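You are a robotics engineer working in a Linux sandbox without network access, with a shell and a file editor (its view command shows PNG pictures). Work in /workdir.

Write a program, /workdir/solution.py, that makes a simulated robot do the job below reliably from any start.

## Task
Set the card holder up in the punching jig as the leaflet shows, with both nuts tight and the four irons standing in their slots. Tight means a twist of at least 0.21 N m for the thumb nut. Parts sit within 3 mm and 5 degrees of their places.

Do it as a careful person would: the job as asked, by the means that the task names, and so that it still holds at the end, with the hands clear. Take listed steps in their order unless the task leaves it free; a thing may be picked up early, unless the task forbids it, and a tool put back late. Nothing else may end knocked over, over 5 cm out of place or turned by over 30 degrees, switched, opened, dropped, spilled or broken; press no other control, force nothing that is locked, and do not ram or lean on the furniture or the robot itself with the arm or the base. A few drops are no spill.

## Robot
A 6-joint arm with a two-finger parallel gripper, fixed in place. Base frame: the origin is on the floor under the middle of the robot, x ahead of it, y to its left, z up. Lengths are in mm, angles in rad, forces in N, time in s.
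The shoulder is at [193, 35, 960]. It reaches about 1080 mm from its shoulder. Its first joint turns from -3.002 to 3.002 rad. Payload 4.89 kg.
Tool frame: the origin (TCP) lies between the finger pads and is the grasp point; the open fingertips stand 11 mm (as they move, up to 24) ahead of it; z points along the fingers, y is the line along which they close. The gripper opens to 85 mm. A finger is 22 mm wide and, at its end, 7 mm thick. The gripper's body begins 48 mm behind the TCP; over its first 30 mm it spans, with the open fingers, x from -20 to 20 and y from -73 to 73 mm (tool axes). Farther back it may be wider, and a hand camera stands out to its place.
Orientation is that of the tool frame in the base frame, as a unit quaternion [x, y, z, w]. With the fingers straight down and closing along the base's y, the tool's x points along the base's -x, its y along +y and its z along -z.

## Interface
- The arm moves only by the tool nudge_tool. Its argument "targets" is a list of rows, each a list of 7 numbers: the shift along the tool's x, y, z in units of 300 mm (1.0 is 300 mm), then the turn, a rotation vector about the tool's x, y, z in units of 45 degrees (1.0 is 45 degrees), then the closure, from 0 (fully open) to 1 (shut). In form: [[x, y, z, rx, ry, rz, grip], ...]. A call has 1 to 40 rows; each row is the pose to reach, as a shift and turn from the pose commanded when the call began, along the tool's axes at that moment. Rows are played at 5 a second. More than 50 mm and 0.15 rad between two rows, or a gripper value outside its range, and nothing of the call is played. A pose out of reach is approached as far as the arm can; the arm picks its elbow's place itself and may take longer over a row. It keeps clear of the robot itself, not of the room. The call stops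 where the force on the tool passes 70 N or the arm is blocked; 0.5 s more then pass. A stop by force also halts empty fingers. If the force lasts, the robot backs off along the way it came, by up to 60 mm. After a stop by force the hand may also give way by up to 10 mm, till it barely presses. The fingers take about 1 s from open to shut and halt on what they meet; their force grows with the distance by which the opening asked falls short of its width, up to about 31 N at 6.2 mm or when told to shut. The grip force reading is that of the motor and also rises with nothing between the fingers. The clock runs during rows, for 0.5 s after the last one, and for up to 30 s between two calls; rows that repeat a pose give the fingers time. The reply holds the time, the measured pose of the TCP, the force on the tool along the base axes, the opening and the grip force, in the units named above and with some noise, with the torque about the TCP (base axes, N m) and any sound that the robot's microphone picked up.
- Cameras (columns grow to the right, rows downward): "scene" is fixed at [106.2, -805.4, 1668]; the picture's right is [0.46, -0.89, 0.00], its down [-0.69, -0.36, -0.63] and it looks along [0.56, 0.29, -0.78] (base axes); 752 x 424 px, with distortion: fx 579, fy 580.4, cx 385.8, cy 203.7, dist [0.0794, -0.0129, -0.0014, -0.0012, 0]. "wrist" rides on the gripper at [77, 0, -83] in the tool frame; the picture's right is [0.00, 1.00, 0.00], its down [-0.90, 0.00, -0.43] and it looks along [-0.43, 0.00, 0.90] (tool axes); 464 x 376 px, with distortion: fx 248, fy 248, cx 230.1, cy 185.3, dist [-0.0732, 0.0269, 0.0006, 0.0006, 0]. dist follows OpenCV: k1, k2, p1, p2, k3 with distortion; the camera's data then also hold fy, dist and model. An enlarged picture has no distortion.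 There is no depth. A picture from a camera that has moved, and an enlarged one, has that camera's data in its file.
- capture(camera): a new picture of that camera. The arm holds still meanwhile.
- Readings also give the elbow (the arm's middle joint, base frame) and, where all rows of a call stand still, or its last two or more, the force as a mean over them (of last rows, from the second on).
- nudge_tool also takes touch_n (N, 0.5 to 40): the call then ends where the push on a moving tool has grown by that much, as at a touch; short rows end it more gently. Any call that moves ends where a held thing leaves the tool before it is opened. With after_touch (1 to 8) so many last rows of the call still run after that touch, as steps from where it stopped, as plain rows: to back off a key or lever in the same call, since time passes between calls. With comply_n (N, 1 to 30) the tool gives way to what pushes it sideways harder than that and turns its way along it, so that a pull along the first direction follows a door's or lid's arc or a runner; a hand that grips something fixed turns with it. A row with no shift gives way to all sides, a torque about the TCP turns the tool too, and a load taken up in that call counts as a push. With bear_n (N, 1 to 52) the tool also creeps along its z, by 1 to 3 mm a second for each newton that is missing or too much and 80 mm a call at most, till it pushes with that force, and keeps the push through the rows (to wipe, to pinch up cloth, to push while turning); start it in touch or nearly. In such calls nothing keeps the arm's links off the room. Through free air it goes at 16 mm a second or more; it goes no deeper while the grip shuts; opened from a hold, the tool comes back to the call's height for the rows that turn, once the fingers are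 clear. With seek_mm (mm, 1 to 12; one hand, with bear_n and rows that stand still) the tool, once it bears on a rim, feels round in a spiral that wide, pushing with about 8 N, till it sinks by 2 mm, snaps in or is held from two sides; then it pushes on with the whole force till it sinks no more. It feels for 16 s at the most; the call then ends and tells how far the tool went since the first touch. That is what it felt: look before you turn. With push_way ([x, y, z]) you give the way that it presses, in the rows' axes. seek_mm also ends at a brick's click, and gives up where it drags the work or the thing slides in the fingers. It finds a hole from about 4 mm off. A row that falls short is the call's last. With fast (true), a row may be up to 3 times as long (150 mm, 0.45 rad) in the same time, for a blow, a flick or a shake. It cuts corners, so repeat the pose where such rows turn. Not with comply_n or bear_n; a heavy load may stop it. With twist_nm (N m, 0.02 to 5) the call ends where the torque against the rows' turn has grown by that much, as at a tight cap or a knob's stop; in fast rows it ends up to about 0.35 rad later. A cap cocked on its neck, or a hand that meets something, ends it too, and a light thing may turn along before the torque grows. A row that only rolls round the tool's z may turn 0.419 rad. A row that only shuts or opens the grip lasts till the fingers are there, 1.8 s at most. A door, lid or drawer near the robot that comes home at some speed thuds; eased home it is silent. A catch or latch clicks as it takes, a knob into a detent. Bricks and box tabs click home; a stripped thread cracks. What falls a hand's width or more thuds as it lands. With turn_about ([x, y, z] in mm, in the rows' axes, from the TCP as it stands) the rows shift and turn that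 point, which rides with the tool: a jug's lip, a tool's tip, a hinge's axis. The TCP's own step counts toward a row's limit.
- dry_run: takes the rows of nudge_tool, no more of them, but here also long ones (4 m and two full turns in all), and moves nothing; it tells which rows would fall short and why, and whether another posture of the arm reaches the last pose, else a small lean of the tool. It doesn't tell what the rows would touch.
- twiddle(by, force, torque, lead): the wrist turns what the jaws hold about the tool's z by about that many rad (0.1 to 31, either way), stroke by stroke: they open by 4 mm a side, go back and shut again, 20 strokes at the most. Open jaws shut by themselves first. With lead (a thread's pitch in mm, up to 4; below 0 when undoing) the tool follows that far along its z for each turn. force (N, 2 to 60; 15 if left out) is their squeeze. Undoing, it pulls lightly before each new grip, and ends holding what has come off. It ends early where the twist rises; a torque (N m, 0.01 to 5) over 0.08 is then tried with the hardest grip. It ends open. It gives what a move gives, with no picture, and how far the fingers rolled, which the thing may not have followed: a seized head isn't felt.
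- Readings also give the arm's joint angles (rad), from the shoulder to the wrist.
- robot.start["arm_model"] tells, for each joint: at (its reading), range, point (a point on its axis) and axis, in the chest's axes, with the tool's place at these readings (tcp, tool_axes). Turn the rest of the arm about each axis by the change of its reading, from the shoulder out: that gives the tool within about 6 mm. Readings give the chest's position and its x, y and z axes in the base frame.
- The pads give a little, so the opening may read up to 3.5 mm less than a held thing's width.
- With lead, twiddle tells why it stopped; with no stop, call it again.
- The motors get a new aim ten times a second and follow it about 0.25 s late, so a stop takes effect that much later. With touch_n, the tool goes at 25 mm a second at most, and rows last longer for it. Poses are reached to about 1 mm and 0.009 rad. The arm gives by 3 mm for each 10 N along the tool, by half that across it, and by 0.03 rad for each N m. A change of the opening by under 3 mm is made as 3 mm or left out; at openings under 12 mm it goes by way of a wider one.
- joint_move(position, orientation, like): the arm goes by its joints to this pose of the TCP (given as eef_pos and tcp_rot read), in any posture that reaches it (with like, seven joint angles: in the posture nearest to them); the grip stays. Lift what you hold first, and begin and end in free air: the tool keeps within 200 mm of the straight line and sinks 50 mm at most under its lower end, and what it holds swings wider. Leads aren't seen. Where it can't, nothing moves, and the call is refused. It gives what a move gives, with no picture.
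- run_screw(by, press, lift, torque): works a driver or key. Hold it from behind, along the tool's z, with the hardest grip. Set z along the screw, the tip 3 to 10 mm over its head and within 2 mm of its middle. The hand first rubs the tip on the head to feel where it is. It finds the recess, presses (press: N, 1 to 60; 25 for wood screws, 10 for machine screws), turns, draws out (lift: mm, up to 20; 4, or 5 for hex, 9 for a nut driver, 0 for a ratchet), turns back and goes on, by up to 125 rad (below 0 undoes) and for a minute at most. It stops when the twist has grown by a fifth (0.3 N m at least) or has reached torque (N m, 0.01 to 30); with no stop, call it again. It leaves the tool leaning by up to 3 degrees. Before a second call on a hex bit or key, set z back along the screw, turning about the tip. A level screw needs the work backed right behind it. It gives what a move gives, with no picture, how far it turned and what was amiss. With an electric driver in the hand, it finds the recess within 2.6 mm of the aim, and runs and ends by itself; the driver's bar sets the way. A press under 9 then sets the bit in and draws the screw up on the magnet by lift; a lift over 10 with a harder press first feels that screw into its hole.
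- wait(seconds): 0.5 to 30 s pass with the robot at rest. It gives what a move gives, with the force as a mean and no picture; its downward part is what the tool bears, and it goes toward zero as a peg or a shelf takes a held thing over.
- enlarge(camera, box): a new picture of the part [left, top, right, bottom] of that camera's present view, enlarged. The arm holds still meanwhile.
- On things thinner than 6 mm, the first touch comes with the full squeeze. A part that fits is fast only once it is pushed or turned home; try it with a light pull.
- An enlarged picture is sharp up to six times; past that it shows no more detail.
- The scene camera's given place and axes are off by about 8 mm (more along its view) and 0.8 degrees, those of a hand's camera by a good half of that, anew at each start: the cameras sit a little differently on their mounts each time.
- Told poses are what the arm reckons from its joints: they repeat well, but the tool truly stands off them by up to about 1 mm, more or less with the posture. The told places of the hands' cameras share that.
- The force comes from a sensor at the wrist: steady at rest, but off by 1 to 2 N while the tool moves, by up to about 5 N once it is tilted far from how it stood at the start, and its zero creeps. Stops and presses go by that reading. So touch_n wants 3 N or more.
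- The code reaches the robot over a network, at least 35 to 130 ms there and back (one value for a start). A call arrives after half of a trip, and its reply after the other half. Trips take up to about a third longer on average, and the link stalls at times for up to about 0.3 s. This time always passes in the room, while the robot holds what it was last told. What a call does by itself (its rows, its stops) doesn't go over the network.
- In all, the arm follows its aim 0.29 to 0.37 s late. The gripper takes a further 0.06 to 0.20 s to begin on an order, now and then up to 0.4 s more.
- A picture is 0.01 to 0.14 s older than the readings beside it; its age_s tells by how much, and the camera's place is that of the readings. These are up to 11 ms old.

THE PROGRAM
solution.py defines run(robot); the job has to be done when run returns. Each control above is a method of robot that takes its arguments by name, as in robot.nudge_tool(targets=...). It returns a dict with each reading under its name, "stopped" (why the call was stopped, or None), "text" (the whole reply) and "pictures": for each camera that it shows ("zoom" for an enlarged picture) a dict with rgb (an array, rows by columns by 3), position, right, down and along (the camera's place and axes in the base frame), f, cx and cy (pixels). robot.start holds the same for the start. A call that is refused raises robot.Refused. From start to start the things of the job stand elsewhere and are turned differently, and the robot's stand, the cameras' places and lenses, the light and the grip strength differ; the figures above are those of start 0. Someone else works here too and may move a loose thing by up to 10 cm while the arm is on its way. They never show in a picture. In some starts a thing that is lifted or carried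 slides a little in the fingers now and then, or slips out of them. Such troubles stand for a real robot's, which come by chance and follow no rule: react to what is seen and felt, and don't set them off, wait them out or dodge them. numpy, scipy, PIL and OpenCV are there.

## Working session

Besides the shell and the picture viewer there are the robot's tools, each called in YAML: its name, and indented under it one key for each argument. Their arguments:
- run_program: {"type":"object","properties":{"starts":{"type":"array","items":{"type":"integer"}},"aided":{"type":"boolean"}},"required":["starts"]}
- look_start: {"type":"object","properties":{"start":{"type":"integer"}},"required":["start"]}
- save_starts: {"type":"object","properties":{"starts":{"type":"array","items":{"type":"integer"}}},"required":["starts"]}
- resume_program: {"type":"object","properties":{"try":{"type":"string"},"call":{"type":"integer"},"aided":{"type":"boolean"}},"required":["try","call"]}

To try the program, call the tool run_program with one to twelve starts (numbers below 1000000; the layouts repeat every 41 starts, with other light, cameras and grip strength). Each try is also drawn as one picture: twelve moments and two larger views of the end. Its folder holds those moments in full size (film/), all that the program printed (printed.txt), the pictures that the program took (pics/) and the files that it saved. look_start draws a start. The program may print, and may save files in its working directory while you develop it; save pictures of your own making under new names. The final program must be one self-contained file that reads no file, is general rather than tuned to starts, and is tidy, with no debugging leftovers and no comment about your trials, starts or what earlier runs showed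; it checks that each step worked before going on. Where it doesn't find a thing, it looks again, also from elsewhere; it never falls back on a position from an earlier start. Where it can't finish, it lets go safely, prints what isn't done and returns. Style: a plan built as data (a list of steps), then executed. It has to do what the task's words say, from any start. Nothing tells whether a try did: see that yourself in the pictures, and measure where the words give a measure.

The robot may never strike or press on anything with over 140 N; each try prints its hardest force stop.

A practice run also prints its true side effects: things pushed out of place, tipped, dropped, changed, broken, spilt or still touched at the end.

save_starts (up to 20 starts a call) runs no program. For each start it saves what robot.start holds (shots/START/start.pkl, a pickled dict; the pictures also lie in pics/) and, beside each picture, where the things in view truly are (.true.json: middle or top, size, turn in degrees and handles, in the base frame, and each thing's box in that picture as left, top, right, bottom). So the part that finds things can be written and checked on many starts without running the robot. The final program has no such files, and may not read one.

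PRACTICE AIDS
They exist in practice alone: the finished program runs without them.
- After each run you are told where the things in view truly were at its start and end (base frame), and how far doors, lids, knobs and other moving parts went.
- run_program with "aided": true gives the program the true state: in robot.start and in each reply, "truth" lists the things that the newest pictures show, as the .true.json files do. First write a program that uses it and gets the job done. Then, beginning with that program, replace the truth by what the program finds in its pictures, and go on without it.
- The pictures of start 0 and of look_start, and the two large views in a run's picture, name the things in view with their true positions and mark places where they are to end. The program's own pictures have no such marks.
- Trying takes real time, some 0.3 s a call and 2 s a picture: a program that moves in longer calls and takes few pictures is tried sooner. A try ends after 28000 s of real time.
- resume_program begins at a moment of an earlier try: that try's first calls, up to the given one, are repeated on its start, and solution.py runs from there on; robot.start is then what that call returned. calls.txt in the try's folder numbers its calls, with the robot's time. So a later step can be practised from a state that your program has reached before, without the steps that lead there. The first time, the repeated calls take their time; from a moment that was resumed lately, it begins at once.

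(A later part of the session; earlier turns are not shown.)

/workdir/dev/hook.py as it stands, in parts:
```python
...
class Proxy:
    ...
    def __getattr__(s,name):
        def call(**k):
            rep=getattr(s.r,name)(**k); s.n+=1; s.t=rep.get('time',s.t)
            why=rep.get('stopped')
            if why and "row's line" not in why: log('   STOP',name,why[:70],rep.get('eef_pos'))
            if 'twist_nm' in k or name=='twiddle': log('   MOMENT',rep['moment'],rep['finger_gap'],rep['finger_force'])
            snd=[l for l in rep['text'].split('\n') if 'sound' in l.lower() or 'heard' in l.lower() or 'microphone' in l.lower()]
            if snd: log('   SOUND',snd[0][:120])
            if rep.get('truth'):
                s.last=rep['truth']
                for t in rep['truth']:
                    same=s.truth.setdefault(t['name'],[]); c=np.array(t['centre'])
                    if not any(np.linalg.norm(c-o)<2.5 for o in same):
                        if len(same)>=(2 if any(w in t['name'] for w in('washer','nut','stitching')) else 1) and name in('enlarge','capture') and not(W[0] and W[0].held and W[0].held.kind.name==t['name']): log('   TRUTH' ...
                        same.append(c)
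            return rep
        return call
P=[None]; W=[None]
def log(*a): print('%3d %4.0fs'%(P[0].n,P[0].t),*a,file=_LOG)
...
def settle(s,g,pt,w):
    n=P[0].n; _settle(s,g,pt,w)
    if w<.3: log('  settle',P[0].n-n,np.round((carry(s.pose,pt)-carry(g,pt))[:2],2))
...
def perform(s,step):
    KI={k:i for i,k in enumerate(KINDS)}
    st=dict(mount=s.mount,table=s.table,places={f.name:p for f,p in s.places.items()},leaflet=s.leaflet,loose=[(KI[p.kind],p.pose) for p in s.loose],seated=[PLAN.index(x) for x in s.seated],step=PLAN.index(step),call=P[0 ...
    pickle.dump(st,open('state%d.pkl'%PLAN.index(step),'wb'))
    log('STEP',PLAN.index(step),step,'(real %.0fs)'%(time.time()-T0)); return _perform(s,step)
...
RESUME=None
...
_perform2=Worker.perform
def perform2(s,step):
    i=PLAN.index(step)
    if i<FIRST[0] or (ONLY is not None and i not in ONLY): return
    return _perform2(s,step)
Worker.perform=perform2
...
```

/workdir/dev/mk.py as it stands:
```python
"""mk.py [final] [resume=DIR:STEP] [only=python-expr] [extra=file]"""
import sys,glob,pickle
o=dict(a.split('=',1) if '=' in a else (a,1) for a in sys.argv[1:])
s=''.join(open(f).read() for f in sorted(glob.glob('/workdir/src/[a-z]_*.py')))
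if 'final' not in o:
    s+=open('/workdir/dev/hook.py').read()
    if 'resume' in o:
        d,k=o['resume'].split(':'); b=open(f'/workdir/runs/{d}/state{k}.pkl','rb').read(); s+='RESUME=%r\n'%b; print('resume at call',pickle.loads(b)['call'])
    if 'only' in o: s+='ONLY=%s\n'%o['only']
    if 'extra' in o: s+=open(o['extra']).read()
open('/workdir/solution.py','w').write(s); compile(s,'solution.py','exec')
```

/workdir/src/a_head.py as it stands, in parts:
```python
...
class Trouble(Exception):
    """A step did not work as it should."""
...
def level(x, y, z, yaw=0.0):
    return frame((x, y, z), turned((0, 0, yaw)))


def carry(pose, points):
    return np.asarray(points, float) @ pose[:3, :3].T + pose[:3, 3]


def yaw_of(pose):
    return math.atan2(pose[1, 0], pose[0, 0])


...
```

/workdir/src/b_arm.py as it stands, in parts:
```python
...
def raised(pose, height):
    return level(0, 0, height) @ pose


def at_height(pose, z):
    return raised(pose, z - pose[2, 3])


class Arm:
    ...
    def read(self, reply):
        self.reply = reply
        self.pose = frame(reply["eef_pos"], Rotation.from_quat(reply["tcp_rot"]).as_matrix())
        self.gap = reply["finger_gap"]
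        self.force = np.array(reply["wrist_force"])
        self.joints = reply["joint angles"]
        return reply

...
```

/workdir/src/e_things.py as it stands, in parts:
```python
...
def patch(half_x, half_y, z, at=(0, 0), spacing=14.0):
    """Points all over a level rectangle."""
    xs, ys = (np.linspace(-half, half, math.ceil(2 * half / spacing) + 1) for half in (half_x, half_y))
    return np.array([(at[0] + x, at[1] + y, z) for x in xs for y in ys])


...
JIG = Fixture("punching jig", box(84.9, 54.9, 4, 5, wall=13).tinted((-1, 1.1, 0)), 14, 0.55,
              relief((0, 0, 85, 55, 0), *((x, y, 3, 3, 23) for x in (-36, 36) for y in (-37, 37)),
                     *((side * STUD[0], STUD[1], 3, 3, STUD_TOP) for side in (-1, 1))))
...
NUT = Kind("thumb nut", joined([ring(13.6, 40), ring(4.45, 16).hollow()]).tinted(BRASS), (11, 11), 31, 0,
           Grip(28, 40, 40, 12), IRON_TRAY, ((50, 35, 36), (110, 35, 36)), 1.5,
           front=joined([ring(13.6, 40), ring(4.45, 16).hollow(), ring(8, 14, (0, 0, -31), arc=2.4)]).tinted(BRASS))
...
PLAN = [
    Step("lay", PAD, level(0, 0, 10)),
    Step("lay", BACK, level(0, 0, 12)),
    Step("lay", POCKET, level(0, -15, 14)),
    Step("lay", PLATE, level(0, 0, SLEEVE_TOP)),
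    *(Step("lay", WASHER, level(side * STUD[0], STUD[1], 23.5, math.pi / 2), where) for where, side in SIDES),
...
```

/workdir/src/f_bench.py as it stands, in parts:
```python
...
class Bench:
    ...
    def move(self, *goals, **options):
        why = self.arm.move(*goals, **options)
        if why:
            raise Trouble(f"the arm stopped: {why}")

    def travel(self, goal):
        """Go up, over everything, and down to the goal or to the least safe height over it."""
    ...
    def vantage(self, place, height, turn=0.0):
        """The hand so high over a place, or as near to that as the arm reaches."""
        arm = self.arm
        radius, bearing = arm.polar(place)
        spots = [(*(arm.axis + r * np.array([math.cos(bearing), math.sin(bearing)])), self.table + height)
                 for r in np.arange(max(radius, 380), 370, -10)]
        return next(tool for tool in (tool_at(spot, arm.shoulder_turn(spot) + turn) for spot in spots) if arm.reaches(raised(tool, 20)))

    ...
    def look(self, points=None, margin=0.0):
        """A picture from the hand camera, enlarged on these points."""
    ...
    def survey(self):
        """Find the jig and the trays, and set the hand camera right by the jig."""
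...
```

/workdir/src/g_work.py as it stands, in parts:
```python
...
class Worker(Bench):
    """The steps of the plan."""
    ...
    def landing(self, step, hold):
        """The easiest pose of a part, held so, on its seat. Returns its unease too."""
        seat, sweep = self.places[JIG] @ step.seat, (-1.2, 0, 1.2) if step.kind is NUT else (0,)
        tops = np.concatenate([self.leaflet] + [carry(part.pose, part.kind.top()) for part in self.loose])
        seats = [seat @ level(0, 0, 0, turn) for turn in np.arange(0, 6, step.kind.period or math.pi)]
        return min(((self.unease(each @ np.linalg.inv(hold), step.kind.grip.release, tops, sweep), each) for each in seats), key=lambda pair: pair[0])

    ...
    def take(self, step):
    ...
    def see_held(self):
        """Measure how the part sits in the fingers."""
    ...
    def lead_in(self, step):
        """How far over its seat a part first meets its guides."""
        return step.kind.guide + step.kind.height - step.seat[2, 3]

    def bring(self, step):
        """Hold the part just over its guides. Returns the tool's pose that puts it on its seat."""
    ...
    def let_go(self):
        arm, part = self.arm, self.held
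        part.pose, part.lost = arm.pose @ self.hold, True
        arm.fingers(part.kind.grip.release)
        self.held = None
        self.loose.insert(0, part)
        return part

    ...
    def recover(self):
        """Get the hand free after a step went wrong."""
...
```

run_program:
  starts: [4,5,8]
  aided: true

```text
start 4: the program ran to its end; ended at 472 s after 300 calls; force stops 0; side effects: none; picture: runs/024_start4/film.png
truly, at the start (base frame, mm): punching jig middle [640.0, -359.0, 775.0], turned -8.0 degrees; punching pad middle [629.0, 50.0, 760.0], turned -85.0 degrees; tan back panel middle [635.0, -75.0, 764.0], turned -89.0 degrees; brown pocket panel middle [642.0, -200.0, 764.0], turned -84.0 degrees; clear guide plate middle [614.0, -593.0, 779.0], turned -91.0 degrees; fibre washer middle [540.0, -546.0, 765.0], turned -91.0 degrees; fibre washer middle [539.0, -596.0, 765.0], turned -91.0 degrees; narrow stitching iron middle [532.0, -736.0, 807.0], turned -91.0 degrees; narrow stitching iron middle [534.0, -646.0, 807.0], turned -91.0 degrees; wide stitching iron middle [531.0, -781.0, 807.0], turned -91.0 degrees; wide stitching iron middle [533.0, -691.0, 807.0], turned -91.0 degrees; thumb nut middle [616.0, -713.0, 770.0], turned -91.0 degrees; thumb nut middle [615.0, -773.0, 770.0], turned -91.0 degrees; leather tray middle [635.0, -75.0, 756.0], turned -87.0 degrees
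truly, at the end (base frame, mm): punching jig middle [640.0, -359.0, 775.0], turned -8.0 degrees; punching pad middle [639.0, -359.0, 769.0], turned -9.0 degrees; tan back panel middle [640.0, -359.0, 775.0], turned -9.0 degrees; brown pocket panel middle [638.0, -374.0, 777.0], turned -9.0 degrees; clear guide plate middle [640.0, -360.0, 798.0], turned -8.0 degrees; fibre washer middle [584.0, -365.0, 785.0], turned -128.0 degrees; fibre washer middle [692.0, -381.0, 785.0], turned -98.0 degrees; narrow stitching iron middle [688.0, -348.0, 828.0], turned -98.0 degrees; narrow stitching iron middle [600.0, -335.0, 828.0], turned -98.0 degrees; wide stitching iron middle [653.0, -388.0, 830.0], turned -8.0 degrees; wide stitching iron middle [620.0, -386.0, 830.0], turned -9.0 degrees; thumb nut middle [614.0, -713.0, 770.0], turned -91.0 degrees; thumb nut middle [613.0, -773.0, 770.0], turned -91.0 degrees; iron tray middle [580.0, -662.0, 765.0], turned -91.0 degrees; tape backing scrap middle [938.0, -451.0, 750.0], its own corners [[922.0, -449.0, 750.0], [923.0, -458.0, 750.0], [952.0, -453.0, 750.0], [950.0, -446.0, 750.0]], 100% lying open; leather tray middle [635.0, -75.0, 756.0], turned -87.0 degrees
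lay the punching pad: the arm stopped: stopped in row 5: the held thing left the tool; the commanded pose is now the measured one

start 5: the program ran to its end; ended at 470 s after 298 calls; force stops 0; side effects: none; picture: runs/024_start5/film.png
truly, at the start (base frame, mm): punching jig middle [655.0, -210.0, 775.0], turned -8.0 degrees; punching pad middle [555.0, 226.0, 760.0], turned -93.0 degrees; tan back panel middle [544.0, 101.0, 764.0], turned -97.0 degrees; brown pocket panel middle [533.0, -23.0, 764.0], turned -92.0 degrees; clear guide plate middle [556.0, -400.0, 779.0], turned -86.0 degrees; fibre washer middle [478.0, -359.0, 765.0], turned -86.0 degrees; fibre washer middle [481.0, -409.0, 765.0], turned -86.0 degrees; narrow stitching iron middle [486.0, -549.0, 807.0], turned -86.0 degrees; narrow stitching iron middle [480.0, -459.0, 807.0], turned -86.0 degrees; wide stitching iron middle [488.0, -594.0, 807.0], turned -86.0 degrees; wide stitching iron middle [483.0, -504.0, 807.0], turned -86.0 degrees; thumb nut middle [568.0, -519.0, 770.0], turned -86.0 degrees; thumb nut middle [572.0, -579.0, 770.0], turned -86.0 degrees; iron tray middle [530.0, -471.0, 765.0], turned -86.0 degrees
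truly, at the end (base frame, mm): punching jig middle [655.0, -210.0, 775.0], turned -8.0 degrees; punching pad middle [655.0, -210.0, 769.0], turned 172.0 degrees; tan back panel middle [655.0, -211.0, 775.0], turned 172.0 degrees; brown pocket panel middle [653.0, -225.0, 777.0], turned -8.0 degrees; clear guide plate middle [655.0, -211.0, 798.0], turned -8.0 degrees; fibre washer middle [598.0, -216.0, 785.0], turned -128.0 degrees; fibre washer middle [707.0, -231.0, 785.0], turned -98.0 degrees; narrow stitching iron middle [701.0, -198.0, 828.0], turned -98.0 degrees; narrow stitching iron middle [612.0, -186.0, 828.0], turned -98.0 degrees; wide stitching iron middle [666.0, -241.0, 830.0], turned -8.0 degrees; wide stitching iron middle [636.0, -235.0, 830.0], turned -8.0 degrees; thumb nut middle [566.0, -519.0, 770.0], turned -87.0 degrees; thumb nut middle [569.0, -579.0, 770.0], turned -87.0 degrees; pencil middle [924.0, -288.0, 754.0], turned -176.0 degrees; iron tray middle [528.0, -471.0, 765.0], turned -87.0 degrees; mallet middle [881.0, -396.0, 757.0], turned -177.0 degrees

start 8: the program ran to its end; ended at 490 s after 306 calls; force stops 0; side effects: none; picture: runs/024_start8/film.png
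truly, at the start (base frame, mm): punching jig middle [221.0, 693.0, 775.0], turned 9.0 degrees; punching pad middle [-231.0, 655.0, 760.0], turned -9.0 degrees; tan back panel middle [-108.0, 631.0, 764.0], turned -13.0 degrees; brown pocket panel middle [14.0, 607.0, 764.0], turned -8.0 degrees; clear guide plate middle [410.0, 620.0, 779.0], turned 0.0 degrees; fibre washer middle [365.0, 545.0, 765.0], turned 0.0 degrees; fibre washer middle [415.0, 545.0, 765.0], turned 0.0 degrees; narrow stitching iron middle [555.0, 541.0, 807.0], turned 0.0 degrees; narrow stitching iron middle [465.0, 541.0, 807.0], turned 0.0 degrees; wide stitching iron middle [600.0, 541.0, 807.0], turned 0.0 degrees; wide stitching iron middle [510.0, 541.0, 807.0], turned 0.0 degrees; thumb nut middle [530.0, 625.0, 770.0], turned 0.0 degrees; thumb nut middle [590.0, 625.0, 770.0], turned 0.0 degrees; iron tray middle [480.0, 590.0, 765.0], turned 0.0 degrees
truly, at the end (base frame, mm): punching jig middle [221.0, 693.0, 775.0], turned 10.0 degrees; punching pad middle [221.0, 693.0, 769.0], turned -170.0 degrees; tan back panel middle [221.0, 694.0, 775.0], turned -170.0 degrees; brown pocket panel middle [224.0, 679.0, 777.0], turned 10.0 degrees; clear guide plate middle [221.0, 694.0, 798.0], turned 9.0 degrees; fibre washer middle [170.0, 670.0, 785.0], turned 70.0 degrees; fibre washer middle [278.0, 688.0, 785.0], turned 70.0 degrees; narrow stitching iron middle [264.0, 720.0, 828.0], turned 100.0 degrees; narrow stitching iron middle [173.0, 705.0, 828.0], turned 100.0 degrees; wide stitching iron middle [241.0, 668.0, 830.0], turned 10.0 degrees; wide stitching iron middle [210.0, 662.0, 830.0], turned 10.0 degrees; thumb nut middle [530.0, 621.0, 770.0], turned 0.0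 degrees; thumb nut middle [590.0, 621.0, 770.0], turned 0.0 degrees; iron tray middle [480.0, 585.0, 765.0], turned 0.0 degrees; tape backing scrap middle [301.0, 938.0, 750.0], its own corners [[299.0, 922.0, 750.0], [308.0, 923.0, 750.0], [303.0, 952.0, 750.0], [296.0, 950.0, 750.0]], 100% lying open; pencil middle [288.0, 974.0, 754.0], turned -86.0 degrees
```

```bash
cd /workdir; sed -n 3,14p runs/024_start4/log.txt | cut -c1-170; for s in 4 5 8; do echo == $s; grep -E "held|insert|placed|TRUTH|STOP|PRINT|STEP|found" runs/024_start$s/log.txt | awk '/STEP 10/{f=1} f' | cut -c1-150 | grep -v -E "STEP"; done
```

```text
 36   58s STEP 0 lay the punching pad (real 49s)
 39   64s  found [628.5 49.7 765.3 y-85.1 t0.0] 0.87 T[ 0.5  0.3 -0.3] y0 t0 wrist 1.3 lean 0.00
 44   73s    STOP nudge_tool stopped in row 5: the held thing left the tool; the commanded pose is  [628.3, 49.5, 830.1]
 44   73s PRINT lay the punching pad: the arm stopped: stopped in row 5: the held thing left the tool; the commanded pose is now the measured one
 52   81s  leads 627,51:1.01 625,69:0.72 632,32:0.69 611,83:0.67 639,85:0.67 613,30:0.64
 58   88s  study [627.1 50.7 768.1 y99.7 t0.0] -> [628.1 50.1 765.5 y96.1 t0.7] 1.00 T[-0.  -0.1 -0.5] y-0 t0
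 61   93s  found [627.8 49.8 765.6 y96.0 t0.7] 0.84 T[ 0.2  0.2 -0.6] y-0 t0 wrist 1.3 lean 0.01
 70  109s  jig moved 0.7 share 0.53
 71  109s  held [0.1 -0.8 -0.1 y-0.2 t0.4] 0.89 wide[0.1 -0.8 -0.1 y-0.2 t0.4]0.89 gap 64.0 T[-0.4 -0.2 -0.4] y-0 t0
 76  116s   settle 3 [-0.  -0.1]
 77  123s  insert short 0.4 [0.3 0.1] [-0.9  0.1  1.3]
 81  126s  placed [-0.1 0.0 0.2 y-0.2 t0.0] 0.93 T[-1.  -0.6 -0.1] y-0 t0
== 4
204  312s  found [533.1 -646.1 860.2 y-91.6 t0.0] 1.00 T[ 0.9  0.1 -0.2] y1 t1 wrist 0.5 lean 0.00
215  330s  held [-0.3 0.3 0.0 y0.0 t0.8] 0.95 wide[-0.3 0.3 0.0 y0.0 t0.8]0.95 gap 8.1 T[-0.1 -1.4 -2. ] y0 t0
219  340s  insert short 2.2 [0.  0.1] [-0.9  0.6  0.7]
223  343s  placed [-0.2 -2.2 0.3 y0.5 t0.0] 0.88 T[ 1.2 -0.3 -0.1] y1 t1
226  348s  found [530.8 -735.9 860.2 y-91.3 t0.0] 1.00 T[ 0.2 -0.1 -0.2] y0 t1 wrist 0.4 lean 0.00
236  366s  held [2.0 0.4 0.0 y0.0 t1.8] 0.92 wide[0.4 0.3 1.7 y0.0 t1.0]0.92 gap 8.1 T[-0.2 -0.4 -0.3] y-0 t0
245  384s  insert short 2.4 [ 0.  -0.2] [0.3 0.5 0.7]
249  387s  placed [-0.5 -0.4 0.2 y0.1 t0.0] 1.00 T[ 0.  -1.1 -0.1] y-0 t0
252  392s  found [531.0 -691.0 860.2 y-91.5 t0.0] 1.00 T[ 1.   0.  -0.2] y1 t1 wrist 0.5 lean 0.00
261  407s  held [-0.0 0.6 0.0 y-0.0 t0.4] 0.87 wide[-0.9 0.5 0.9 y-0.0 t0.7]0.92 gap 8.1 T[ 0.  -0.5 -0.2] y0 t0
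268  421s  insert short -0.6 [-0.1 -0.1] [-0.4 -0.1  0.8]
272  424s  placed [-0.7 -2.1 0.1 y-0.0 t0.0] 0.75 T[-1.1 -1.8 -1.1] y1 t1
275  429s  found [528.5 -780.9 860.0 y-91.9 t0.0] 0.56 T[ 0.5 -0.1  0. ] y1 t1 wrist 0.4 lean 0.12
286  449s  held [0.2 1.6 -0.0 y-0.0 t0.2] 0.94 wide[0.5 1.6 -0.3 y0.0 t0.2]0.94 gap 8.1 T[-1.1 -0.8 -0.2] y1 t0
290  454s  held [2.2 -0.2 0.0 y0.0 t2.1] 0.75 wide[2.3 -0.3 -0.0 y0.0 t2.2]0.77 gap 8.1 T[-0.8 -0.6 -0.2] y1 t0
295  466s  insert short -0.4 [ 0.2 -0.1] [-1.1  0.8  4.1]
299  469s  placed [-7.0 3.3 -0.2 y1.9 t0.0] 0.56 T[ 1.7  0.6 -1.1] y1 t2
== 5
196  303s  found [479.1 -459.2 859.8 y-86.6 t0.0] 1.00 T[0.9 0.2 0.2] y1 t1 wrist 0.5 lean 0.00
206  320s  held [0.2 -0.1 0.0 y-0.0 t0.5] 0.97 wide[0.1 -0.1 0.1 y-0.0 t0.5]0.97 gap 8.1 T[ 0.3 -0.   0.6] y-0 t0
209  328s  insert short -0.2 [-0.3 -0.3] [0.3 0.2 0.3]
213  331s  placed [-0.0 1.2 0.4 y0.0 t0.0] 1.00 T[-0.5 -0.9  0.2] y-0 t1
216  336s  found [484.3 -548.9 860.0 y-86.5 t0.0] 1.00 T[ 0.7 -0.1  0. ] y1 t1 wrist 0.4 lean 0.00
226  354s  held [-0.1 0.0 -0.0 y-0.0 t0.4] 0.98 wide[-0.2 -0.0 0.1 y-0.0 t0.5]0.98 gap 8.1 T[-0.3 -0.2  0. ] y-0 t0
233  368s  insert short 0.2 [ 0.4 -0.7] [0.4 0.6 0.8]
237  372s  placed [0.1 3.9 0.2 y-0.4 t0.0] 1.00 T[-1.9 -0.3  0.2] y-0 t3
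240  376s  found [480.9 -504.1 859.8 y-86.8 t0.0] 1.00 T[1.1 0.1 0.2] y1 t1 wrist 0.4 lean 0.00
253  397s  held [0.2 1.2 -0.0 y-0.0 t0.4] 0.88 wide[0.6 1.2 -0.4 y0.0 t0.4]0.92 gap 8.1 T[-0.  -0.2  0.6] y-0 t0
264  417s  insert short -0.6 [ 0.5 -0.3] [-0.3 -0.2  0.5]
268  421s  placed [-0.0 3.2 0.2 y0.5 t0.0] 0.50 T[ 1.   1.1 -0.8] y0 t2
272  427s  found [485.6 -594.0 859.6 y-86.5 t0.0] 0.62 T[ 1.4 -0.   0.4] y0 t1 wrist 0.4 lean 0.00
283  446s  held [0.1 1.1 -0.0 y-0.0 t0.3] 0.94 wide[0.2 1.1 -0.1 y-0.0 t0.2]0.94 gap 8.1 T[-0.3 -0.6  0.3] y-0 t0
287  452s  held [-0.2 -0.2 -0.0 y0.0 t0.2] 0.92 wide[0.5 -0.2 -0.8 y0.0 t0.4]0.90 gap 8.1 T[ 0.3 -0.1 -0. ] y-0 t0
293  464s  insert short -1.0 [ 0.1 -0.3] [0.1 0.5 2.4]
297  468s  placed [-0.5 -1.5 -0.2 y-0.1 t0.0] 0.94 T[-0.7 -1.5 -0.8] y-0 t1
== 8
204  318s  found [464.6 539.5 860.1 y-0.5 t0.0] 1.00 T[ 0.4  1.5 -0.1] y0 t1 wrist 0.7 lean 0.00
217  340s  held [-1.8 1.6 -0.0 y-0.0 t0.8] 1.00 wide[-1.9 1.6 0.1 y-0.0 t0.8]1.00 gap 8.0 T[ 0.5  1.6 -1.8] y-0 t0
226  357s  insert short 1.3 [-0.3  0.2] [ 0.4 -1.1 -0.1]
230  361s  placed [0.3 0.8 0.1 y-0.1 t0.0] 1.00 T[0.6 0.9 0. ] y1 t0
233  366s  found [554.8 538.9 860.1 y-0.3 t0.0] 1.00 T[ 0.2  1.1 -0.1] y0 t1 wrist 0.6 lean 0.00
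244  385s  held [-0.6 1.6 0.0 y-0.0 t0.2] 1.00 wide[-1.7 1.6 1.3 y-0.0 t0.6]1.00 gap 8.0 T[0.4 0.8 0.3] y-0 t0
254  405s  insert short 0.2 [0.1 0.5] [ 0.9 -1.   0.9]
258  408s  placed [-0.1 -3.1 -0.1 y-0.2 t0.0] 1.00 T[1.9 0.9 0. ] y-0 t2
261  414s  found [509.8 538.0 860.1 y-0.1 t0.0] 1.00 T[ 0.2  1.  -0.1] y0 t1 wrist 0.7 lean 0.00
273  434s  held [0.2 -0.4 -0.0 y-0.0 t0.1] 0.92 wide[0.3 -0.4 -0.1 y-0.0 t0.1]0.92 gap 8.0 T[0.5 0.9 0.2] y-0 t1
278  445s  insert short -0.5 [0.  0.3] [ 0.5 -1.1  3.2]
282  448s  placed [-0.6 -1.6 0.1 y-0.5 t0.0] 0.94 T[ 0.6 -0.4 -1. ] y0 t1
286  454s  found [600.0 536.7 859.8 y0.2 t0.0] 0.94 T[-0.   1.3  0.2] y-0 t1 wrist 0.6 lean 0.00
294  470s  held [0.1 0.4 -0.0 y-0.0 t0.4] 0.89 wide[0.3 0.4 -0.2 y-0.0 t0.4]0.89 gap 8.0 T[-0.   0.3 -0.1] y-0 t0
298  475s  held [-0.0 -0.3 0.0 y0.0 t0.1] 0.75 wide[-0.1 -0.3 0.1 y0.0 t0.1]0.75 gap 8.0 T[-0.4  0.5  0.1] y-0 t0
301  484s  insert short -1.1 [0.2 0.6] [ 0.7 -1.5  4.6]
305  487s  placed [-0.6 -1.1 -0.3 y-0.3 t0.0] 0.69 T[ 0.1  0.3 -1. ] y0 t1
```

```bash
cd /workdir && cat > dev/p5.py <<'E'

def run(robot):
    P[0]=Proxy(robot); w=Worker(P[0]); arm=w.arm
    w.survey(); gone=[]; n=0
    for rep in range(7):
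        for step in (PLAN[10],PLAN[6],PLAN[4],PLAN[12],PLAN[3]):
            kind=step.kind
            if not any(p.kind is kind for p in w.loose): continue
            try:
                w.take(step); n+=1; part=w.held; home=arm.pose@w.hold; home=level(*home[:2,3],part.pose[2,3],yaw_of(home)); part.lost=False
                w.travel(raised(w.landing(step,w.hold)[1]@np.linalg.inv(w.hold),w.lead_in(step)+10))
                goal=home@np.linalg.inv(w.hold); w.travel(raised(goal,45)); w.see_held()
                goal=home@np.linalg.inv(w.hold); w.move(at_height(goal,arm.aim[2,3]),stride=10); arm.settle(arm.aim,carry(w.hold,(0,0,-kind.height)),.4)
                why=arm.move(raised(goal,-1),stride=4,touch_n=6)
                if arm.lost_at is not None: raise Trouble('lost on the way down')
                if arm.pose[2,3]>goal[2,3]+6: log('CAUGHT',arm.pose[2,3]-goal[2,3])
                w.let_go(); part.lost=False; part.pose=home; w.move(raised(arm.aim,50),stride=20)
            except Trouble as t:
                log('TROUBLE',n,kind.name,t); w.recover()
                part=next(p for p in w.loose if p.kind is kind); w.loose.remove(part)
                arm.opening=85; w.travel(w.vantage(part.pose[:3,3],200)); v=w.look()
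                log([(t['centre'],t['yaw'],t.get('tilt')) for t in P[0].last if t['name']==kind.name])
    log('picks',n)
E
python3 dev/mk.py extra=dev/p5.py
```

```text
(no output)
```

run_program:
  starts: [4,5,8]
  aided: true

```text
start 4: the program crashed; ended at 411 s after 241 calls; force stops 0; side effects: jig guide is still touched; picture: runs/025_start4/film.png
truly, at the start (base frame, mm): punching jig middle [640.0, -359.0, 775.0], turned -8.0 degrees; punching pad middle [629.0, 50.0, 760.0], turned -85.0 degrees; tan back panel middle [635.0, -75.0, 764.0], turned -89.0 degrees; brown pocket panel middle [642.0, -200.0, 764.0], turned -84.0 degrees; clear guide plate middle [614.0, -593.0, 779.0], turned -91.0 degrees; fibre washer middle [540.0, -546.0, 765.0], turned -91.0 degrees; fibre washer middle [539.0, -596.0, 765.0], turned -91.0 degrees; narrow stitching iron middle [532.0, -736.0, 807.0], turned -91.0 degrees; narrow stitching iron middle [534.0, -646.0, 807.0], turned -91.0 degrees; wide stitching iron middle [531.0, -781.0, 807.0], turned -91.0 degrees; wide stitching iron middle [533.0, -691.0, 807.0], turned -91.0 degrees; thumb nut middle [616.0, -713.0, 770.0], turned -91.0 degrees; thumb nut middle [615.0, -773.0, 770.0], turned -91.0 degrees; leather tray middle [635.0, -75.0, 756.0], turned -87.0 degrees
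truly, at the end (base frame, mm): punching jig middle [640.0, -359.0, 775.0], turned -9.0 degrees; punching pad middle [629.0, 50.0, 760.0], turned -85.0 degrees; tan back panel middle [635.0, -75.0, 764.0], turned -89.0 degrees; brown pocket panel middle [642.0, -200.0, 764.0], turned -84.0 degrees; clear guide plate middle [612.0, -593.0, 855.0], turned -92.0 degrees; fibre washer middle [537.0, -545.0, 765.0], turned -91.0 degrees; fibre washer middle [537.0, -596.0, 765.0], turned -91.0 degrees; narrow stitching iron middle [529.0, -736.0, 807.0], turned -91.0 degrees; narrow stitching iron middle [533.0, -646.0, 807.0], turned -91.0 degrees; wide stitching iron middle [528.0, -781.0, 807.0], turned -91.0 degrees; wide stitching iron middle [530.0, -691.0, 807.0], turned -91.0 degrees; thumb nut middle [613.0, -712.0, 770.0], turned -91.0 degrees; thumb nut middle [612.0, -773.0, 770.0], turned -91.0 degrees; iron tray middle [580.0, -662.0, 765.0], turned -91.0 degrees; punching leaflet middle [775.0, -757.0, 883.0], turned -102.0 degrees; pencil middle [974.0, -438.0, 754.0], turned -176.0 degrees
Traceback (most recent call last):
  File "solution.py", line 1291, in run
    goal=home@np.linalg.inv(w.hold); w.travel(raised(goal,45)); w.see_held()
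                                                                ~~~~~~~~~~^^
  File "solution.py", line 1221, in g
    r=f(s,*a,**k); after(s,a,r,pre); return r
  File "solution.py", line 1011, in see_held
    raise Trouble(f"the {kind.name} is not in the fingers as it should be")
<run_path>.Trouble: the clear guide plate is not in the fingers as it should be

During handling of the above exception, another exception occurred:

Traceback (most recent call last):
  File "solution.py", line 1299, in run
    part=next(p for p in w.loose if p.kind is kind); w.loose.remove(part)
StopIteration

start 5: the program ran to its end; ended at 1399 s after 815 calls; force stops 0; side effects: none; picture: runs/025_start5/film.png
truly, at the start (base frame, mm): punching jig middle [655.0, -210.0, 775.0], turned -8.0 degrees; punching pad middle [555.0, 226.0, 760.0], turned -93.0 degrees; tan back panel middle [544.0, 101.0, 764.0], turned -97.0 degrees; brown pocket panel middle [533.0, -23.0, 764.0], turned -92.0 degrees; clear guide plate middle [556.0, -400.0, 779.0], turned -86.0 degrees; fibre washer middle [478.0, -359.0, 765.0], turned -86.0 degrees; fibre washer middle [481.0, -409.0, 765.0], turned -86.0 degrees; narrow stitching iron middle [486.0, -549.0, 807.0], turned -86.0 degrees; narrow stitching iron middle [480.0, -459.0, 807.0], turned -86.0 degrees; wide stitching iron middle [488.0, -594.0, 807.0], turned -86.0 degrees; wide stitching iron middle [483.0, -504.0, 807.0], turned -86.0 degrees; thumb nut middle [568.0, -519.0, 770.0], turned -86.0 degrees; thumb nut middle [572.0, -579.0, 770.0], turned -86.0 degrees; iron tray middle [530.0, -471.0, 765.0], turned -86.0 degrees
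truly, at the end (base frame, mm): punching jig middle [655.0, -210.0, 775.0], turned -8.0 degrees; punching pad middle [555.0, 226.0, 760.0], turned -93.0 degrees; tan back panel middle [544.0, 101.0, 764.0], turned -97.0 degrees; brown pocket panel middle [533.0, -23.0, 764.0], turned -92.0 degrees; clear guide plate middle [526.0, -418.0, 782.0], turned -55.0 degrees; fibre washer middle [468.0, -357.0, 765.0], turned -87.0 degrees; fibre washer middle [467.0, -409.0, 765.0], turned -130.0 degrees; narrow stitching iron middle [471.0, -548.0, 807.0], turned -89.0 degrees; narrow stitching iron middle [465.0, -458.0, 807.0], turned -89.0 degrees; wide stitching iron middle [468.0, -593.0, 807.0], turned -89.0 degrees; wide stitching iron middle [467.0, -503.0, 807.0], turned -89.0 degrees; thumb nut middle [551.0, -520.0, 770.0], turned -88.0 degrees; thumb nut middle [553.0, -582.0, 770.0], turned -88.0 degrees; iron tray middle [515.0, -472.0, 765.0], turned -89.0 degrees; punching leaflet middle [724.0, -607.0, 883.0], turned -102.0 degrees; mallet middle [881.0, -396.0, 757.0], turned -177.0 degrees

start 8: the program ran to its end; ended at 1031 s after 601 calls; force stops 0; side effects: none; picture: runs/025_start8/film.png
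truly, at the start (base frame, mm): punching jig middle [221.0, 693.0, 775.0], turned 9.0 degrees; punching pad middle [-231.0, 655.0, 760.0], turned -9.0 degrees; tan back panel middle [-108.0, 631.0, 764.0], turned -13.0 degrees; brown pocket panel middle [14.0, 607.0, 764.0], turned -8.0 degrees; clear guide plate middle [410.0, 620.0, 779.0], turned 0.0 degrees; fibre washer middle [365.0, 545.0, 765.0], turned 0.0 degrees; fibre washer middle [415.0, 545.0, 765.0], turned 0.0 degrees; narrow stitching iron middle [555.0, 541.0, 807.0], turned 0.0 degrees; narrow stitching iron middle [465.0, 541.0, 807.0], turned 0.0 degrees; wide stitching iron middle [600.0, 541.0, 807.0], turned 0.0 degrees; wide stitching iron middle [510.0, 541.0, 807.0], turned 0.0 degrees; thumb nut middle [530.0, 625.0, 770.0], turned 0.0 degrees; thumb nut middle [590.0, 625.0, 770.0], turned 0.0 degrees; iron tray middle [480.0, 590.0, 765.0], turned 0.0 degrees
truly, at the end (base frame, mm): punching jig middle [218.0, 695.0, 775.0], turned 10.0 degrees; punching pad middle [-231.0, 655.0, 760.0], turned -9.0 degrees; tan back panel middle [-108.0, 631.0, 764.0], turned -13.0 degrees; brown pocket panel middle [14.0, 607.0, 764.0], turned -8.0 degrees; clear guide plate middle [361.0, 596.0, 779.0], turned -34.0 degrees; fibre washer middle [296.0, 561.0, 765.0], turned -7.0 degrees; fibre washer middle [339.0, 535.0, 765.0], turned -27.0 degrees; narrow stitching iron middle [436.0, 453.0, 759.0], turned 58.0 degrees; narrow stitching iron middle [379.0, 504.0, 807.0], turned -30.0 degrees; wide stitching iron middle [194.0, 731.0, 768.0], turned 7.0 degrees; thumb nut middle [469.0, 533.0, 767.0], turned -27.0 degrees; thumb nut middle [513.0, 531.0, 767.0], turned 45.0 degrees;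 iron tray middle [418.0, 540.0, 765.0], turned -30.0 degrees; punching leaflet middle [607.0, 777.0, 883.0], turned -12.0 degrees; mallet middle [396.0, 931.0, 757.0], turned -87.0 degrees; pencil middle [288.0, 974.0, 754.0], turned -86.0 degrees
```

```bash
cd /workdir; for s in 4 5 8; do echo == $s; grep -E -A1 "TROUBLE|picks|CAUGHT" runs/025_start$s/log.txt | cut -c1-200; grep " held " runs/025_start$s/log.txt | sed -E 's/.*held (\[[^]]*\]).*gap ([0-9.]+) (T\[[^]]*\]).*/\2 \1 \3/' | awk '{t=$6; gsub(/[t\]]/,"",t); if (t+0>1.2 || $2 ~ /\[-?[2-9]/ || $NF ~ /-[1-9]/) print NR,$0}' ; done
```

```text
== 4
 44   72s TROUBLE 0 narrow stitching iron the arm stopped: stopped in row 5: the held thing left the tool; the commanded pose is now the measured one
 49   79s [([532.0, -736.0, 807.0], -91.0, 1), ([536.0, -646.0, 807.0], -91.0, 1)]
--
240  409s TROUBLE 9 clear guide plate the clear guide plate is not in the fingers as it should be
3 28.1 [0.3 -0.1 -0.2 y0.0 t2.0] T[-1.3  0.5 -0.3]
5 8.1 [-0.6 0.6 -0.0 y0.0 t0.6] T[-0.9 -1.1 -2.4]
6 19.6 [-0.2 0.2 -0.2 y-0.1 t0.1] T[-0.7 -0.6 -3.2]
7 8.1 [1.8 0.7 0.0 y-0.0 t1.7] T[-0.5  0.3 -0.1]
8 27.4 [0.7 -0.1 -0.1 y-0.0 t2.1] T[-0.7  0.3 -0.5]
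== 5
382  656s CAUGHT 8.12923915190845
388  666s  found [475.3 -459.2 859.7 y-86.5 t0.0] 1.00 T[-0.3 -0.8  0.3] y-1 t0 wrist 0.5 lean 0.00
--
601 1045s TROUBLE 25 narrow stitching iron the arm stopped: stopped in row 5: the held thing left the tool; the commanded pose is now the measured one
606 1052s [([480.0, -550.0, 807.0], -87.0, 1), ([475.0, -459.0, 807.0], -86.0, 0)]
--
663 1148s CAUGHT 27.295616913281833
675 1163s  leads 531,-416:0.61 482,-446:0.38 464,-369:0.36 596,-539:0.35 663,-481:0.34 661,-504:0.33
--
815 1399s picks 34
1 8.1 [-2.9 0.3 -0.0 y-0.0 t1.3] T[ 0.3 -2.3 -3.2]
2 26.8 [0.2 0.5 -0.1 y-0.0 t2.0] T[-0.2  0.3  0.1]
4 8.1 [-2.5 0.0 -0.0 y-0.0 t1.4] T[ 0.5 -1.5 -2.6]
6 8.1 [-0.7 0.0 -0.0 y-0.0 t0.8] T[-0.  -1.6 -1.2]
7 27.2 [-0.1 0.5 -0.1 y0.0 t2.0] T[ 0.1  0.  -0.5]
10 19.6 [-0.2 -0.3 0.2 y0.1 t0.2] T[ 0.2 -0.7 -2.2]
12 27.2 [-0.5 0.4 -0.0 y-0.0 t2.1] T[-0.  -1.3 -1.3]
15 19.6 [-1.1 -0.2 -0.4 y-0.4 t2.7] T[ 0.5 -1.5 -5.2]
17 26.8 [-0.1 -0.3 -0.1 y-0.0 t2.1] T[ 0.5 -0.3 -0.3]
20 19.6 [0.0 -0.2 0.0 y0.1 t0.2] T[ 0.2 -0.3 -1.6]
22 26.8 [-0.0 -0.7 -0.1 y-0.0 t2.3] T[ 0.5 -1.  -0.7]
24 8.1 [-2.5 -0.6 -0.0 y-0.0 t1.2] T[ 0.1 -1.5 -2. ]
25 20.0 [-0.2 0.1 0.3 y0.0 t0.2] T[ 0.1 -0.4 -2.3]
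28 26.8 [0.3 0.2 -0.2 y-0.0 t1.7] T[ 0.2 -0.7 -0.5]
30 8.1 [-1.3 1.4 -0.0 y-0.0 t0.9] T[ 0.6 -1.6 -1.4]
31 19.6 [-1.1 -0.4 0.0 y0.1 t0.7] T[ 0.2 -0.4 -3.2]
33 27.2 [0.5 0.4 -0.2 y0.0 t2.1] T[-0.1  0.1 -0.6]
35 8.1 [-3.1 0.7 -0.1 y-0.0 t1.5] T[ 0.3 -2.2 -3.1]
36 19.6 [-0.0 -0.9 -0.4 y-0.1 t2.0] T[ 0.2 -0.5 -3. ]
== 8
 45   73s TROUBLE 0 narrow stitching iron the arm stopped: stopped in row 5: the held thing left the tool; the commanded pose is now the measured one
 50   80s [([555.0, 540.0, 807.0], 0.0, 1), ([465.0, 540.0, 807.0], 0.0, 2)]
--
 60   97s TROUBLE 1 thumb nut the arm stopped: stopped in row 5: the held thing left the tool; the commanded pose is now the measured one
 65  104s [([530.0, 625.0, 770.0], -1.0, 0), ([590.0, 625.0, 770.0], 0.0, 0)]
--
156  268s TROUBLE 6 thumb nut the arm stopped: stopped in row 6: the held thing left the tool; the commanded pose is now the measured one
162  276s [([530.0, 623.0, 770.0], -2.0, 0), ([568.0, 594.0, 767.0], 149.0, 73)]
--
194  334s TROUBLE 8 wide stitching iron the arm stopped: stopped in row 15: the held thing left the tool; the commanded pose is now the measured one
199  342s [([600.0, 544.0, 807.0], 0.0, 2), ([197.0, 729.0, 768.0], 7.0, 90)]
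--
287  498s CAUGHT 25.90514999515119
293  508s  found [408.9 621.3 785.8 y0.7 t0.0] 0.79 T[ 1.1  0.7 -2.7] y0 t0 wrist -0.7 lean 0.00
--
443  780s TROUBLE 19 wide stitching iron the fingers missed the wide stitching iron
447  785s [([600.0, 546.0, 807.0], 0.0, 0), ([197.0, 729.0, 768.0], 7.0, 90)]
--
464  812s CAUGHT 14.831097571437908
470  822s  found [554.0 541.6 860.0 y0.2 t0.0] 1.00 T[1.  2.4 0. ] y1 t2 wrist 0.6 lean 0.00
--
487  854s CAUGHT 20.530486522140677
493  864s  found [364.4 544.5 765.8 y59.2 t0.0] 1.00 T[ 0.6 -0.5  1.2] y-59 t0 wrist -0.2 lean 0.00
--
543  947s TROUBLE 23 narrow stitching iron the fingers missed the narrow stitching iron
547  952s [([538.0, 523.0, 760.0], 86.0, 90), ([465.0, 542.0, 807.0], 0.0, 0)]
--
601 1030s picks 25
7 19.6 [-1.0 -0.3 -0.1 y0.0 t0.3] T[ 0.9  1.1 -2.6]
14 19.6 [-0.9 -0.0 0.0 y-0.0 t0.5] T[ 0.7  0.4 -3.1]
18 19.6 [-0.5 -0.2 -0.2 y-0.0 t0.2] T[ 0.6  1.  -2.3]
21 8.0 [-1.8 -0.4 -0.0 y-0.0 t1.0] T[ 2.  -0.5 -1.6]
23 8.0 [-2.4 -0.4 -0.0 y0.0 t1.3] T[ 2.2  0.2 -2.4]
25 19.6 [-1.2 -0.5 0.0 y1.1 t0.4] T[ 1.7  1.1 -9.8]
26 8.0 [3.4 -0.5 0.0 y-0.0 t2.2] T[  6.1  -4.  -22. ]
28 19.6 [-0.7 -0.0 -0.0 y0.4 t0.5] T[ 0.7  0.7 -2.5]
30 19.6 [-0.4 -0.3 0.2 y0.0 t0.3] T[ 1.   0.4 -2.8]
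```

```bash
cd /workdir && python3 - <<'E'
def sub(p,a,b,n=1):
    s=open(p).read(); assert s.count(a)>=1,(p,a); open(p,'w').write(s.replace(a,b,n))
p='dev/hook.py'
sub(p,"""            rep=getattr(s.r,name)(**k); s.n+=1""","""            fake=False
            if name=='nudge_tool' and ARMED[0] and W[0].held and np.linalg.norm(k['targets'][-1][:3])>.25 and len(k['targets'])>5 and abs((W[0].arm.aim[:3,:3]@k['targets'][-1][:3])[2])<.1:
                rows=k['targets']; i=int(ARMED[0]*(len(rows)-2)); ARMED[0]=0; fake=True
                k['targets']=[r[:6]+[r[6] if j<i else max(0,1-(W[0].arm.gap+14)/85)] for j,r in enumerate(rows[:i+4])]
            rep=getattr(s.r,name)(**k); s.n+=1
            if fake: rep['stopped']='INJECTED: the held thing left the tool'
            pass""")
sub(p,"P=[None]; W=[None]","P=[None]; W=[None]; ARMED=[0]; DROPS={}")
sub(p,"    return _perform2(s,step)","    ARMED[0]=DROPS.get(i,0)\n    return _perform2(s,step)")
p='dev/mk.py'
sub(p,"    if 'extra' in o","    if 'drops' in o: s+='DROPS=%s\\n'%o['drops']\n    if 'extra' in o")
E
cat > dev/p6.py <<'E'

def run(robot):
    P[0]=Proxy(robot); w=Worker(P[0]); arm=w.arm; w.survey(); out=[]
    rng=np.random.default_rng(int(w.places[JIG][0,3]))
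    if not RESUME:
        w.perform(PLAN[3]) if False else None
    for step in (PLAN[6],PLAN[10],PLAN[12],PLAN[7],PLAN[11],PLAN[13]):
        kind=step.kind; ARMED[0]=rng.uniform(.05,1)
        try: w.take(step); w.bring(step); log('no drop?'); w.let_go()
        except Trouble as t: log(t); w.recover()
        part=next(p for p in w.loose if p.kind is kind); w.loose.remove(part)
        arm.opening=85; spot=np.r_[part.pose[:2,3],w.table+15]
        w.travel(w.vantage(spot,240)); tiles=[]; tr={}
        for corner in patch(70,70,0,spacing=140)[:,:2]:
            tiles.append(w.look(patch(75,75,0,corner)+spot))
            for t in P[0].last:
                if t['name']==kind.name: tr[tuple(t['centre'])]=t
        old=[o['truth']['centre'] for o in out if o['truth']]+[p.pose[:3,3] for p in w.loose if p.kind is kind]
        c=[t for t in tr.values() if all(np.linalg.norm(np.subtract(t['centre'],o)[:2])>8 for o in old)]
        t=min(c,key=lambda t:np.linalg.norm(t['centre'][:2]-spot[:2])) if c else None
        log('DROPPED',kind.name,np.round(spot),t and (t['centre'],t['yaw'],t.get('tilt'))); close=[]
        if t:
            for aside in (-35,35):
                w.travel(w.vantage(t['centre'],150)@level(0,aside,0)); close.append(w.look(patch(*[20 if kind is NUT else 55]*2,0)+t['centre'],10))
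        pack=lambda v:{**v.__dict__,'rgb':v.rgb.astype(np.uint8)}
        out.append(dict(kind=kind.name,spot=spot,tiles=list(map(pack,tiles)),close=list(map(pack,close)),truth=t,table=w.table,places={f.name:p for f,p in w.places.items()}))
        pickle.dump(out,open('drops.pkl','wb'))
E
python3 dev/mk.py extra=dev/p6.py
```

```text
(no output)
```

run_program:
  starts: [6,7,9,10]
  aided: true

```text
start 6: the program ran to its end; ended at 242 s after 173 calls; force stops 0; side effects: none; picture: runs/026_start6/film.png
truly, at the start (base frame, mm): punching jig middle [676.0, -224.0, 775.0], turned -99.0 degrees; punching pad middle [518.0, 205.0, 760.0], turned -87.0 degrees; tan back panel middle [520.0, 80.0, 764.0], turned -91.0 degrees; brown pocket panel middle [523.0, -45.0, 764.0], turned -86.0 degrees; clear guide plate middle [552.0, -411.0, 779.0], turned -89.0 degrees; fibre washer middle [476.0, -368.0, 765.0], turned -89.0 degrees; fibre washer middle [477.0, -418.0, 765.0], turned -89.0 degrees; narrow stitching iron middle [477.0, -558.0, 807.0], turned -89.0 degrees; narrow stitching iron middle [474.0, -468.0, 807.0], turned -89.0 degrees; wide stitching iron middle [478.0, -603.0, 807.0], turned -89.0 degrees; wide stitching iron middle [475.0, -513.0, 807.0], turned -89.0 degrees; thumb nut middle [560.0, -531.0, 770.0], turned -89.0 degrees; thumb nut middle [562.0, -591.0, 770.0], turned -89.0 degrees; iron tray middle [524.0, -482.0, 765.0], turned -89.0 degrees
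truly, at the end (base frame, mm):

start 7: the program ran to its end; ended at 252 s after 182 calls; force stops 0; side effects: none; picture: runs/026_start7/film.png
truly, at the start (base frame, mm): punching jig middle [670.0, -310.0, 775.0], turned -90.0 degrees; punching pad middle [571.0, 126.0, 760.0], turned -82.0 degrees; tan back panel middle [584.0, 2.0, 764.0], turned -86.0 degrees; brown pocket panel middle [597.0, -123.0, 764.0], turned -81.0 degrees; clear guide plate middle [611.0, -537.0, 779.0], turned -93.0 degrees; fibre washer middle [538.0, -488.0, 765.0], turned -93.0 degrees; fibre washer middle [535.0, -538.0, 765.0], turned -93.0 degrees; narrow stitching iron middle [523.0, -677.0, 807.0], turned -93.0 degrees; narrow stitching iron middle [528.0, -588.0, 807.0], turned -93.0 degrees; wide stitching iron middle [521.0, -722.0, 807.0], turned -93.0 degrees; wide stitching iron middle [526.0, -633.0, 807.0], turned -93.0 degrees; thumb nut middle [609.0, -657.0, 770.0], turned -93.0 degrees; thumb nut middle [605.0, -717.0, 770.0], turned -93.0 degrees
truly, at the end (base frame, mm): punching jig middle [670.0, -310.0, 775.0], turned -90.0 degrees; punching pad middle [571.0, 126.0, 760.0], turned -82.0 degrees; tan back panel middle [584.0, 2.0, 764.0], turned -86.0 degrees; brown pocket panel middle [597.0, -123.0, 764.0], turned -81.0 degrees; clear guide plate middle [608.0, -538.0, 779.0], turned -94.0 degrees; fibre washer middle [536.0, -488.0, 765.0], turned -94.0 degrees; fibre washer middle [533.0, -537.0, 765.0], turned -94.0 degrees; narrow stitching iron middle [685.0, -383.0, 768.0], turned -2.0 degrees; narrow stitching iron middle [602.0, -604.0, 769.0], turned 114.0 degrees; wide stitching iron middle [628.0, -459.0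, 764.0], turned -56.0 degrees; wide stitching iron middle [586.0, -313.0, 761.0], turned -88.0 degrees; thumb nut middle [613.0, -637.0, 770.0], turned -88.0 degrees; thumb nut middle [612.0, -687.0, 770.0], turned -87.0 degrees; iron tray middle [573.0, -605.0, 765.0], turned -94.0 degrees; punching leaflet middle [774.0, -707.0, 883.0], turned -102.0 degrees; tape backing scrap middle [938.0, -401.0, 750.0], its own corners [[921.0, -400.0, 750.0], [923.0, -408.0, 750.0], [952.0, -403.0, 750.0], [950.0, -396.0, 750.0]], 100% lying open

start 9: the program ran to its end; ended at 234 s after 168 calls; force stops 0; side effects: none; picture: runs/026_start9/film.png
truly, at the start (base frame, mm): punching jig middle [770.0, -310.0, 775.0], turned -90.0 degrees; punching pad middle [711.0, 136.0, 760.0], turned -80.0 degrees; tan back panel middle [728.0, 12.0, 764.0], turned -84.0 degrees; brown pocket panel middle [745.0, -112.0, 764.0], turned -79.0 degrees; clear guide plate middle [706.0, -491.0, 779.0], turned -89.0 degrees; fibre washer middle [630.0, -447.0, 765.0], turned -89.0 degrees; fibre washer middle [631.0, -497.0, 765.0], turned -89.0 degrees; narrow stitching iron middle [628.0, -637.0, 807.0], turned -89.0 degrees; narrow stitching iron middle [627.0, -547.0, 807.0], turned -89.0 degrees; wide stitching iron middle [629.0, -682.0, 807.0], turned -89.0 degrees; wide stitching iron middle [628.0, -592.0, 807.0], turned -89.0 degrees; thumb nut middle [712.0, -611.0, 770.0], turned -89.0 degrees; thumb nut middle [713.0, -671.0, 770.0], turned -89.0 degrees; iron tray middle [677.0, -562.0, 765.0], turned -89.0 degrees
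truly, at the end (base frame, mm): punching jig middle [770.0, -310.0, 775.0], turned -90.0 degrees; punching pad middle [711.0, 136.0, 760.0], turned -80.0 degrees; tan back panel middle [728.0, 12.0, 764.0], turned -84.0 degrees; brown pocket panel middle [745.0, -112.0, 764.0], turned -79.0 degrees; clear guide plate middle [704.0, -492.0, 779.0], turned -91.0 degrees; fibre washer middle [629.0, -447.0, 765.0], turned -90.0 degrees; fibre washer middle [629.0, -497.0, 765.0], turned -90.0 degrees; narrow stitching iron middle [692.0, -530.0, 769.0], turned -177.0 degrees; wide stitching iron middle [728.0, -646.0, 765.0], turned 170.0 degrees; wide stitching iron middle [754.0, -461.0, 764.0], turned -75.0 degrees; thumb nut middle [759.0, -275.0, 779.0], turned -21.0 degrees; thumb nut middle [733.0, -601.0, 770.0], turned -66.0 degrees; iron tray middle [674.0, -562.0, 765.0], turned -90.0 degrees; punching leaflet middle [880.0, -702.0, 883.0], turned -100.0 degrees

start 10: the program ran to its end; ended at 242 s after 181 calls; force stops 0; side effects: none; picture: runs/026_start10/film.png
truly, at the start (base frame, mm): punching jig middle [670.0, -10.0, 775.0], turned -90.0 degrees; punching pad middle [610.0, 433.0, 760.0], turned -96.0 degrees; tan back panel middle [593.0, 309.0, 764.0], turned -100.0 degrees; brown pocket panel middle [575.0, 185.0, 764.0], turned -95.0 degrees; clear guide plate middle [627.0, -238.0, 779.0], turned -94.0 degrees; fibre washer middle [556.0, -188.0, 765.0], turned -94.0 degrees; fibre washer middle [552.0, -238.0, 765.0], turned -94.0 degrees; narrow stitching iron middle [538.0, -378.0, 807.0], turned -94.0 degrees; narrow stitching iron middle [545.0, -288.0, 807.0], turned -94.0 degrees; wide stitching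 iron middle [535.0, -422.0, 807.0], turned -94.0 degrees; wide stitching iron middle [541.0, -333.0, 807.0], turned -94.0 degrees; thumb nut middle [624.0, -359.0, 770.0], turned -94.0 degrees; thumb nut middle [620.0, -418.0, 770.0], turned -94.0 degrees; iron tray middle [592.0, -306.0, 765.0], turned -94.0 degrees
truly, at the end (base frame, mm): punching jig middle [670.0, -10.0, 775.0], turned -90.0 degrees; punching pad middle [610.0, 433.0, 760.0], turned -96.0 degrees; tan back panel middle [593.0, 309.0, 764.0], turned -100.0 degrees; brown pocket panel middle [575.0, 185.0, 764.0], turned -95.0 degrees; clear guide plate middle [624.0, -239.0, 779.0], turned -93.0 degrees; fibre washer middle [554.0, -187.0, 765.0], turned -95.0 degrees; fibre washer middle [550.0, -237.0, 765.0], turned -95.0 degrees; narrow stitching iron middle [667.0, -64.0, 768.0], turned 146.0 degrees; narrow stitching iron middle [745.0, -6.0, 762.0], turned -115.0 degrees; wide stitching iron middle [628.0, -136.0, 762.0], turned -41.0 degrees; wide stitching iron middle [695.0, -111.0, 754.0], turned 92.0 degrees; thumb nut middle [703.0, -175.0, 765.0], turned -84.0 degrees; thumb nut middle [621.0, -399.0, 770.0], turned -91.0 degrees; iron tray middle [589.0, -306.0, 765.0], turned -95.0 degrees; tape backing scrap middle [938.0, -101.0, 750.0], its own corners [[922.0, -99.0, 750.0], [923.0, -108.0, 750.0], [952.0, -103.0, 750.0], [950.0, -96.0, 750.0]], 100% lying open; punching leaflet middle [775.0, -407.0, 883.0], turned -102.0 degrees
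```

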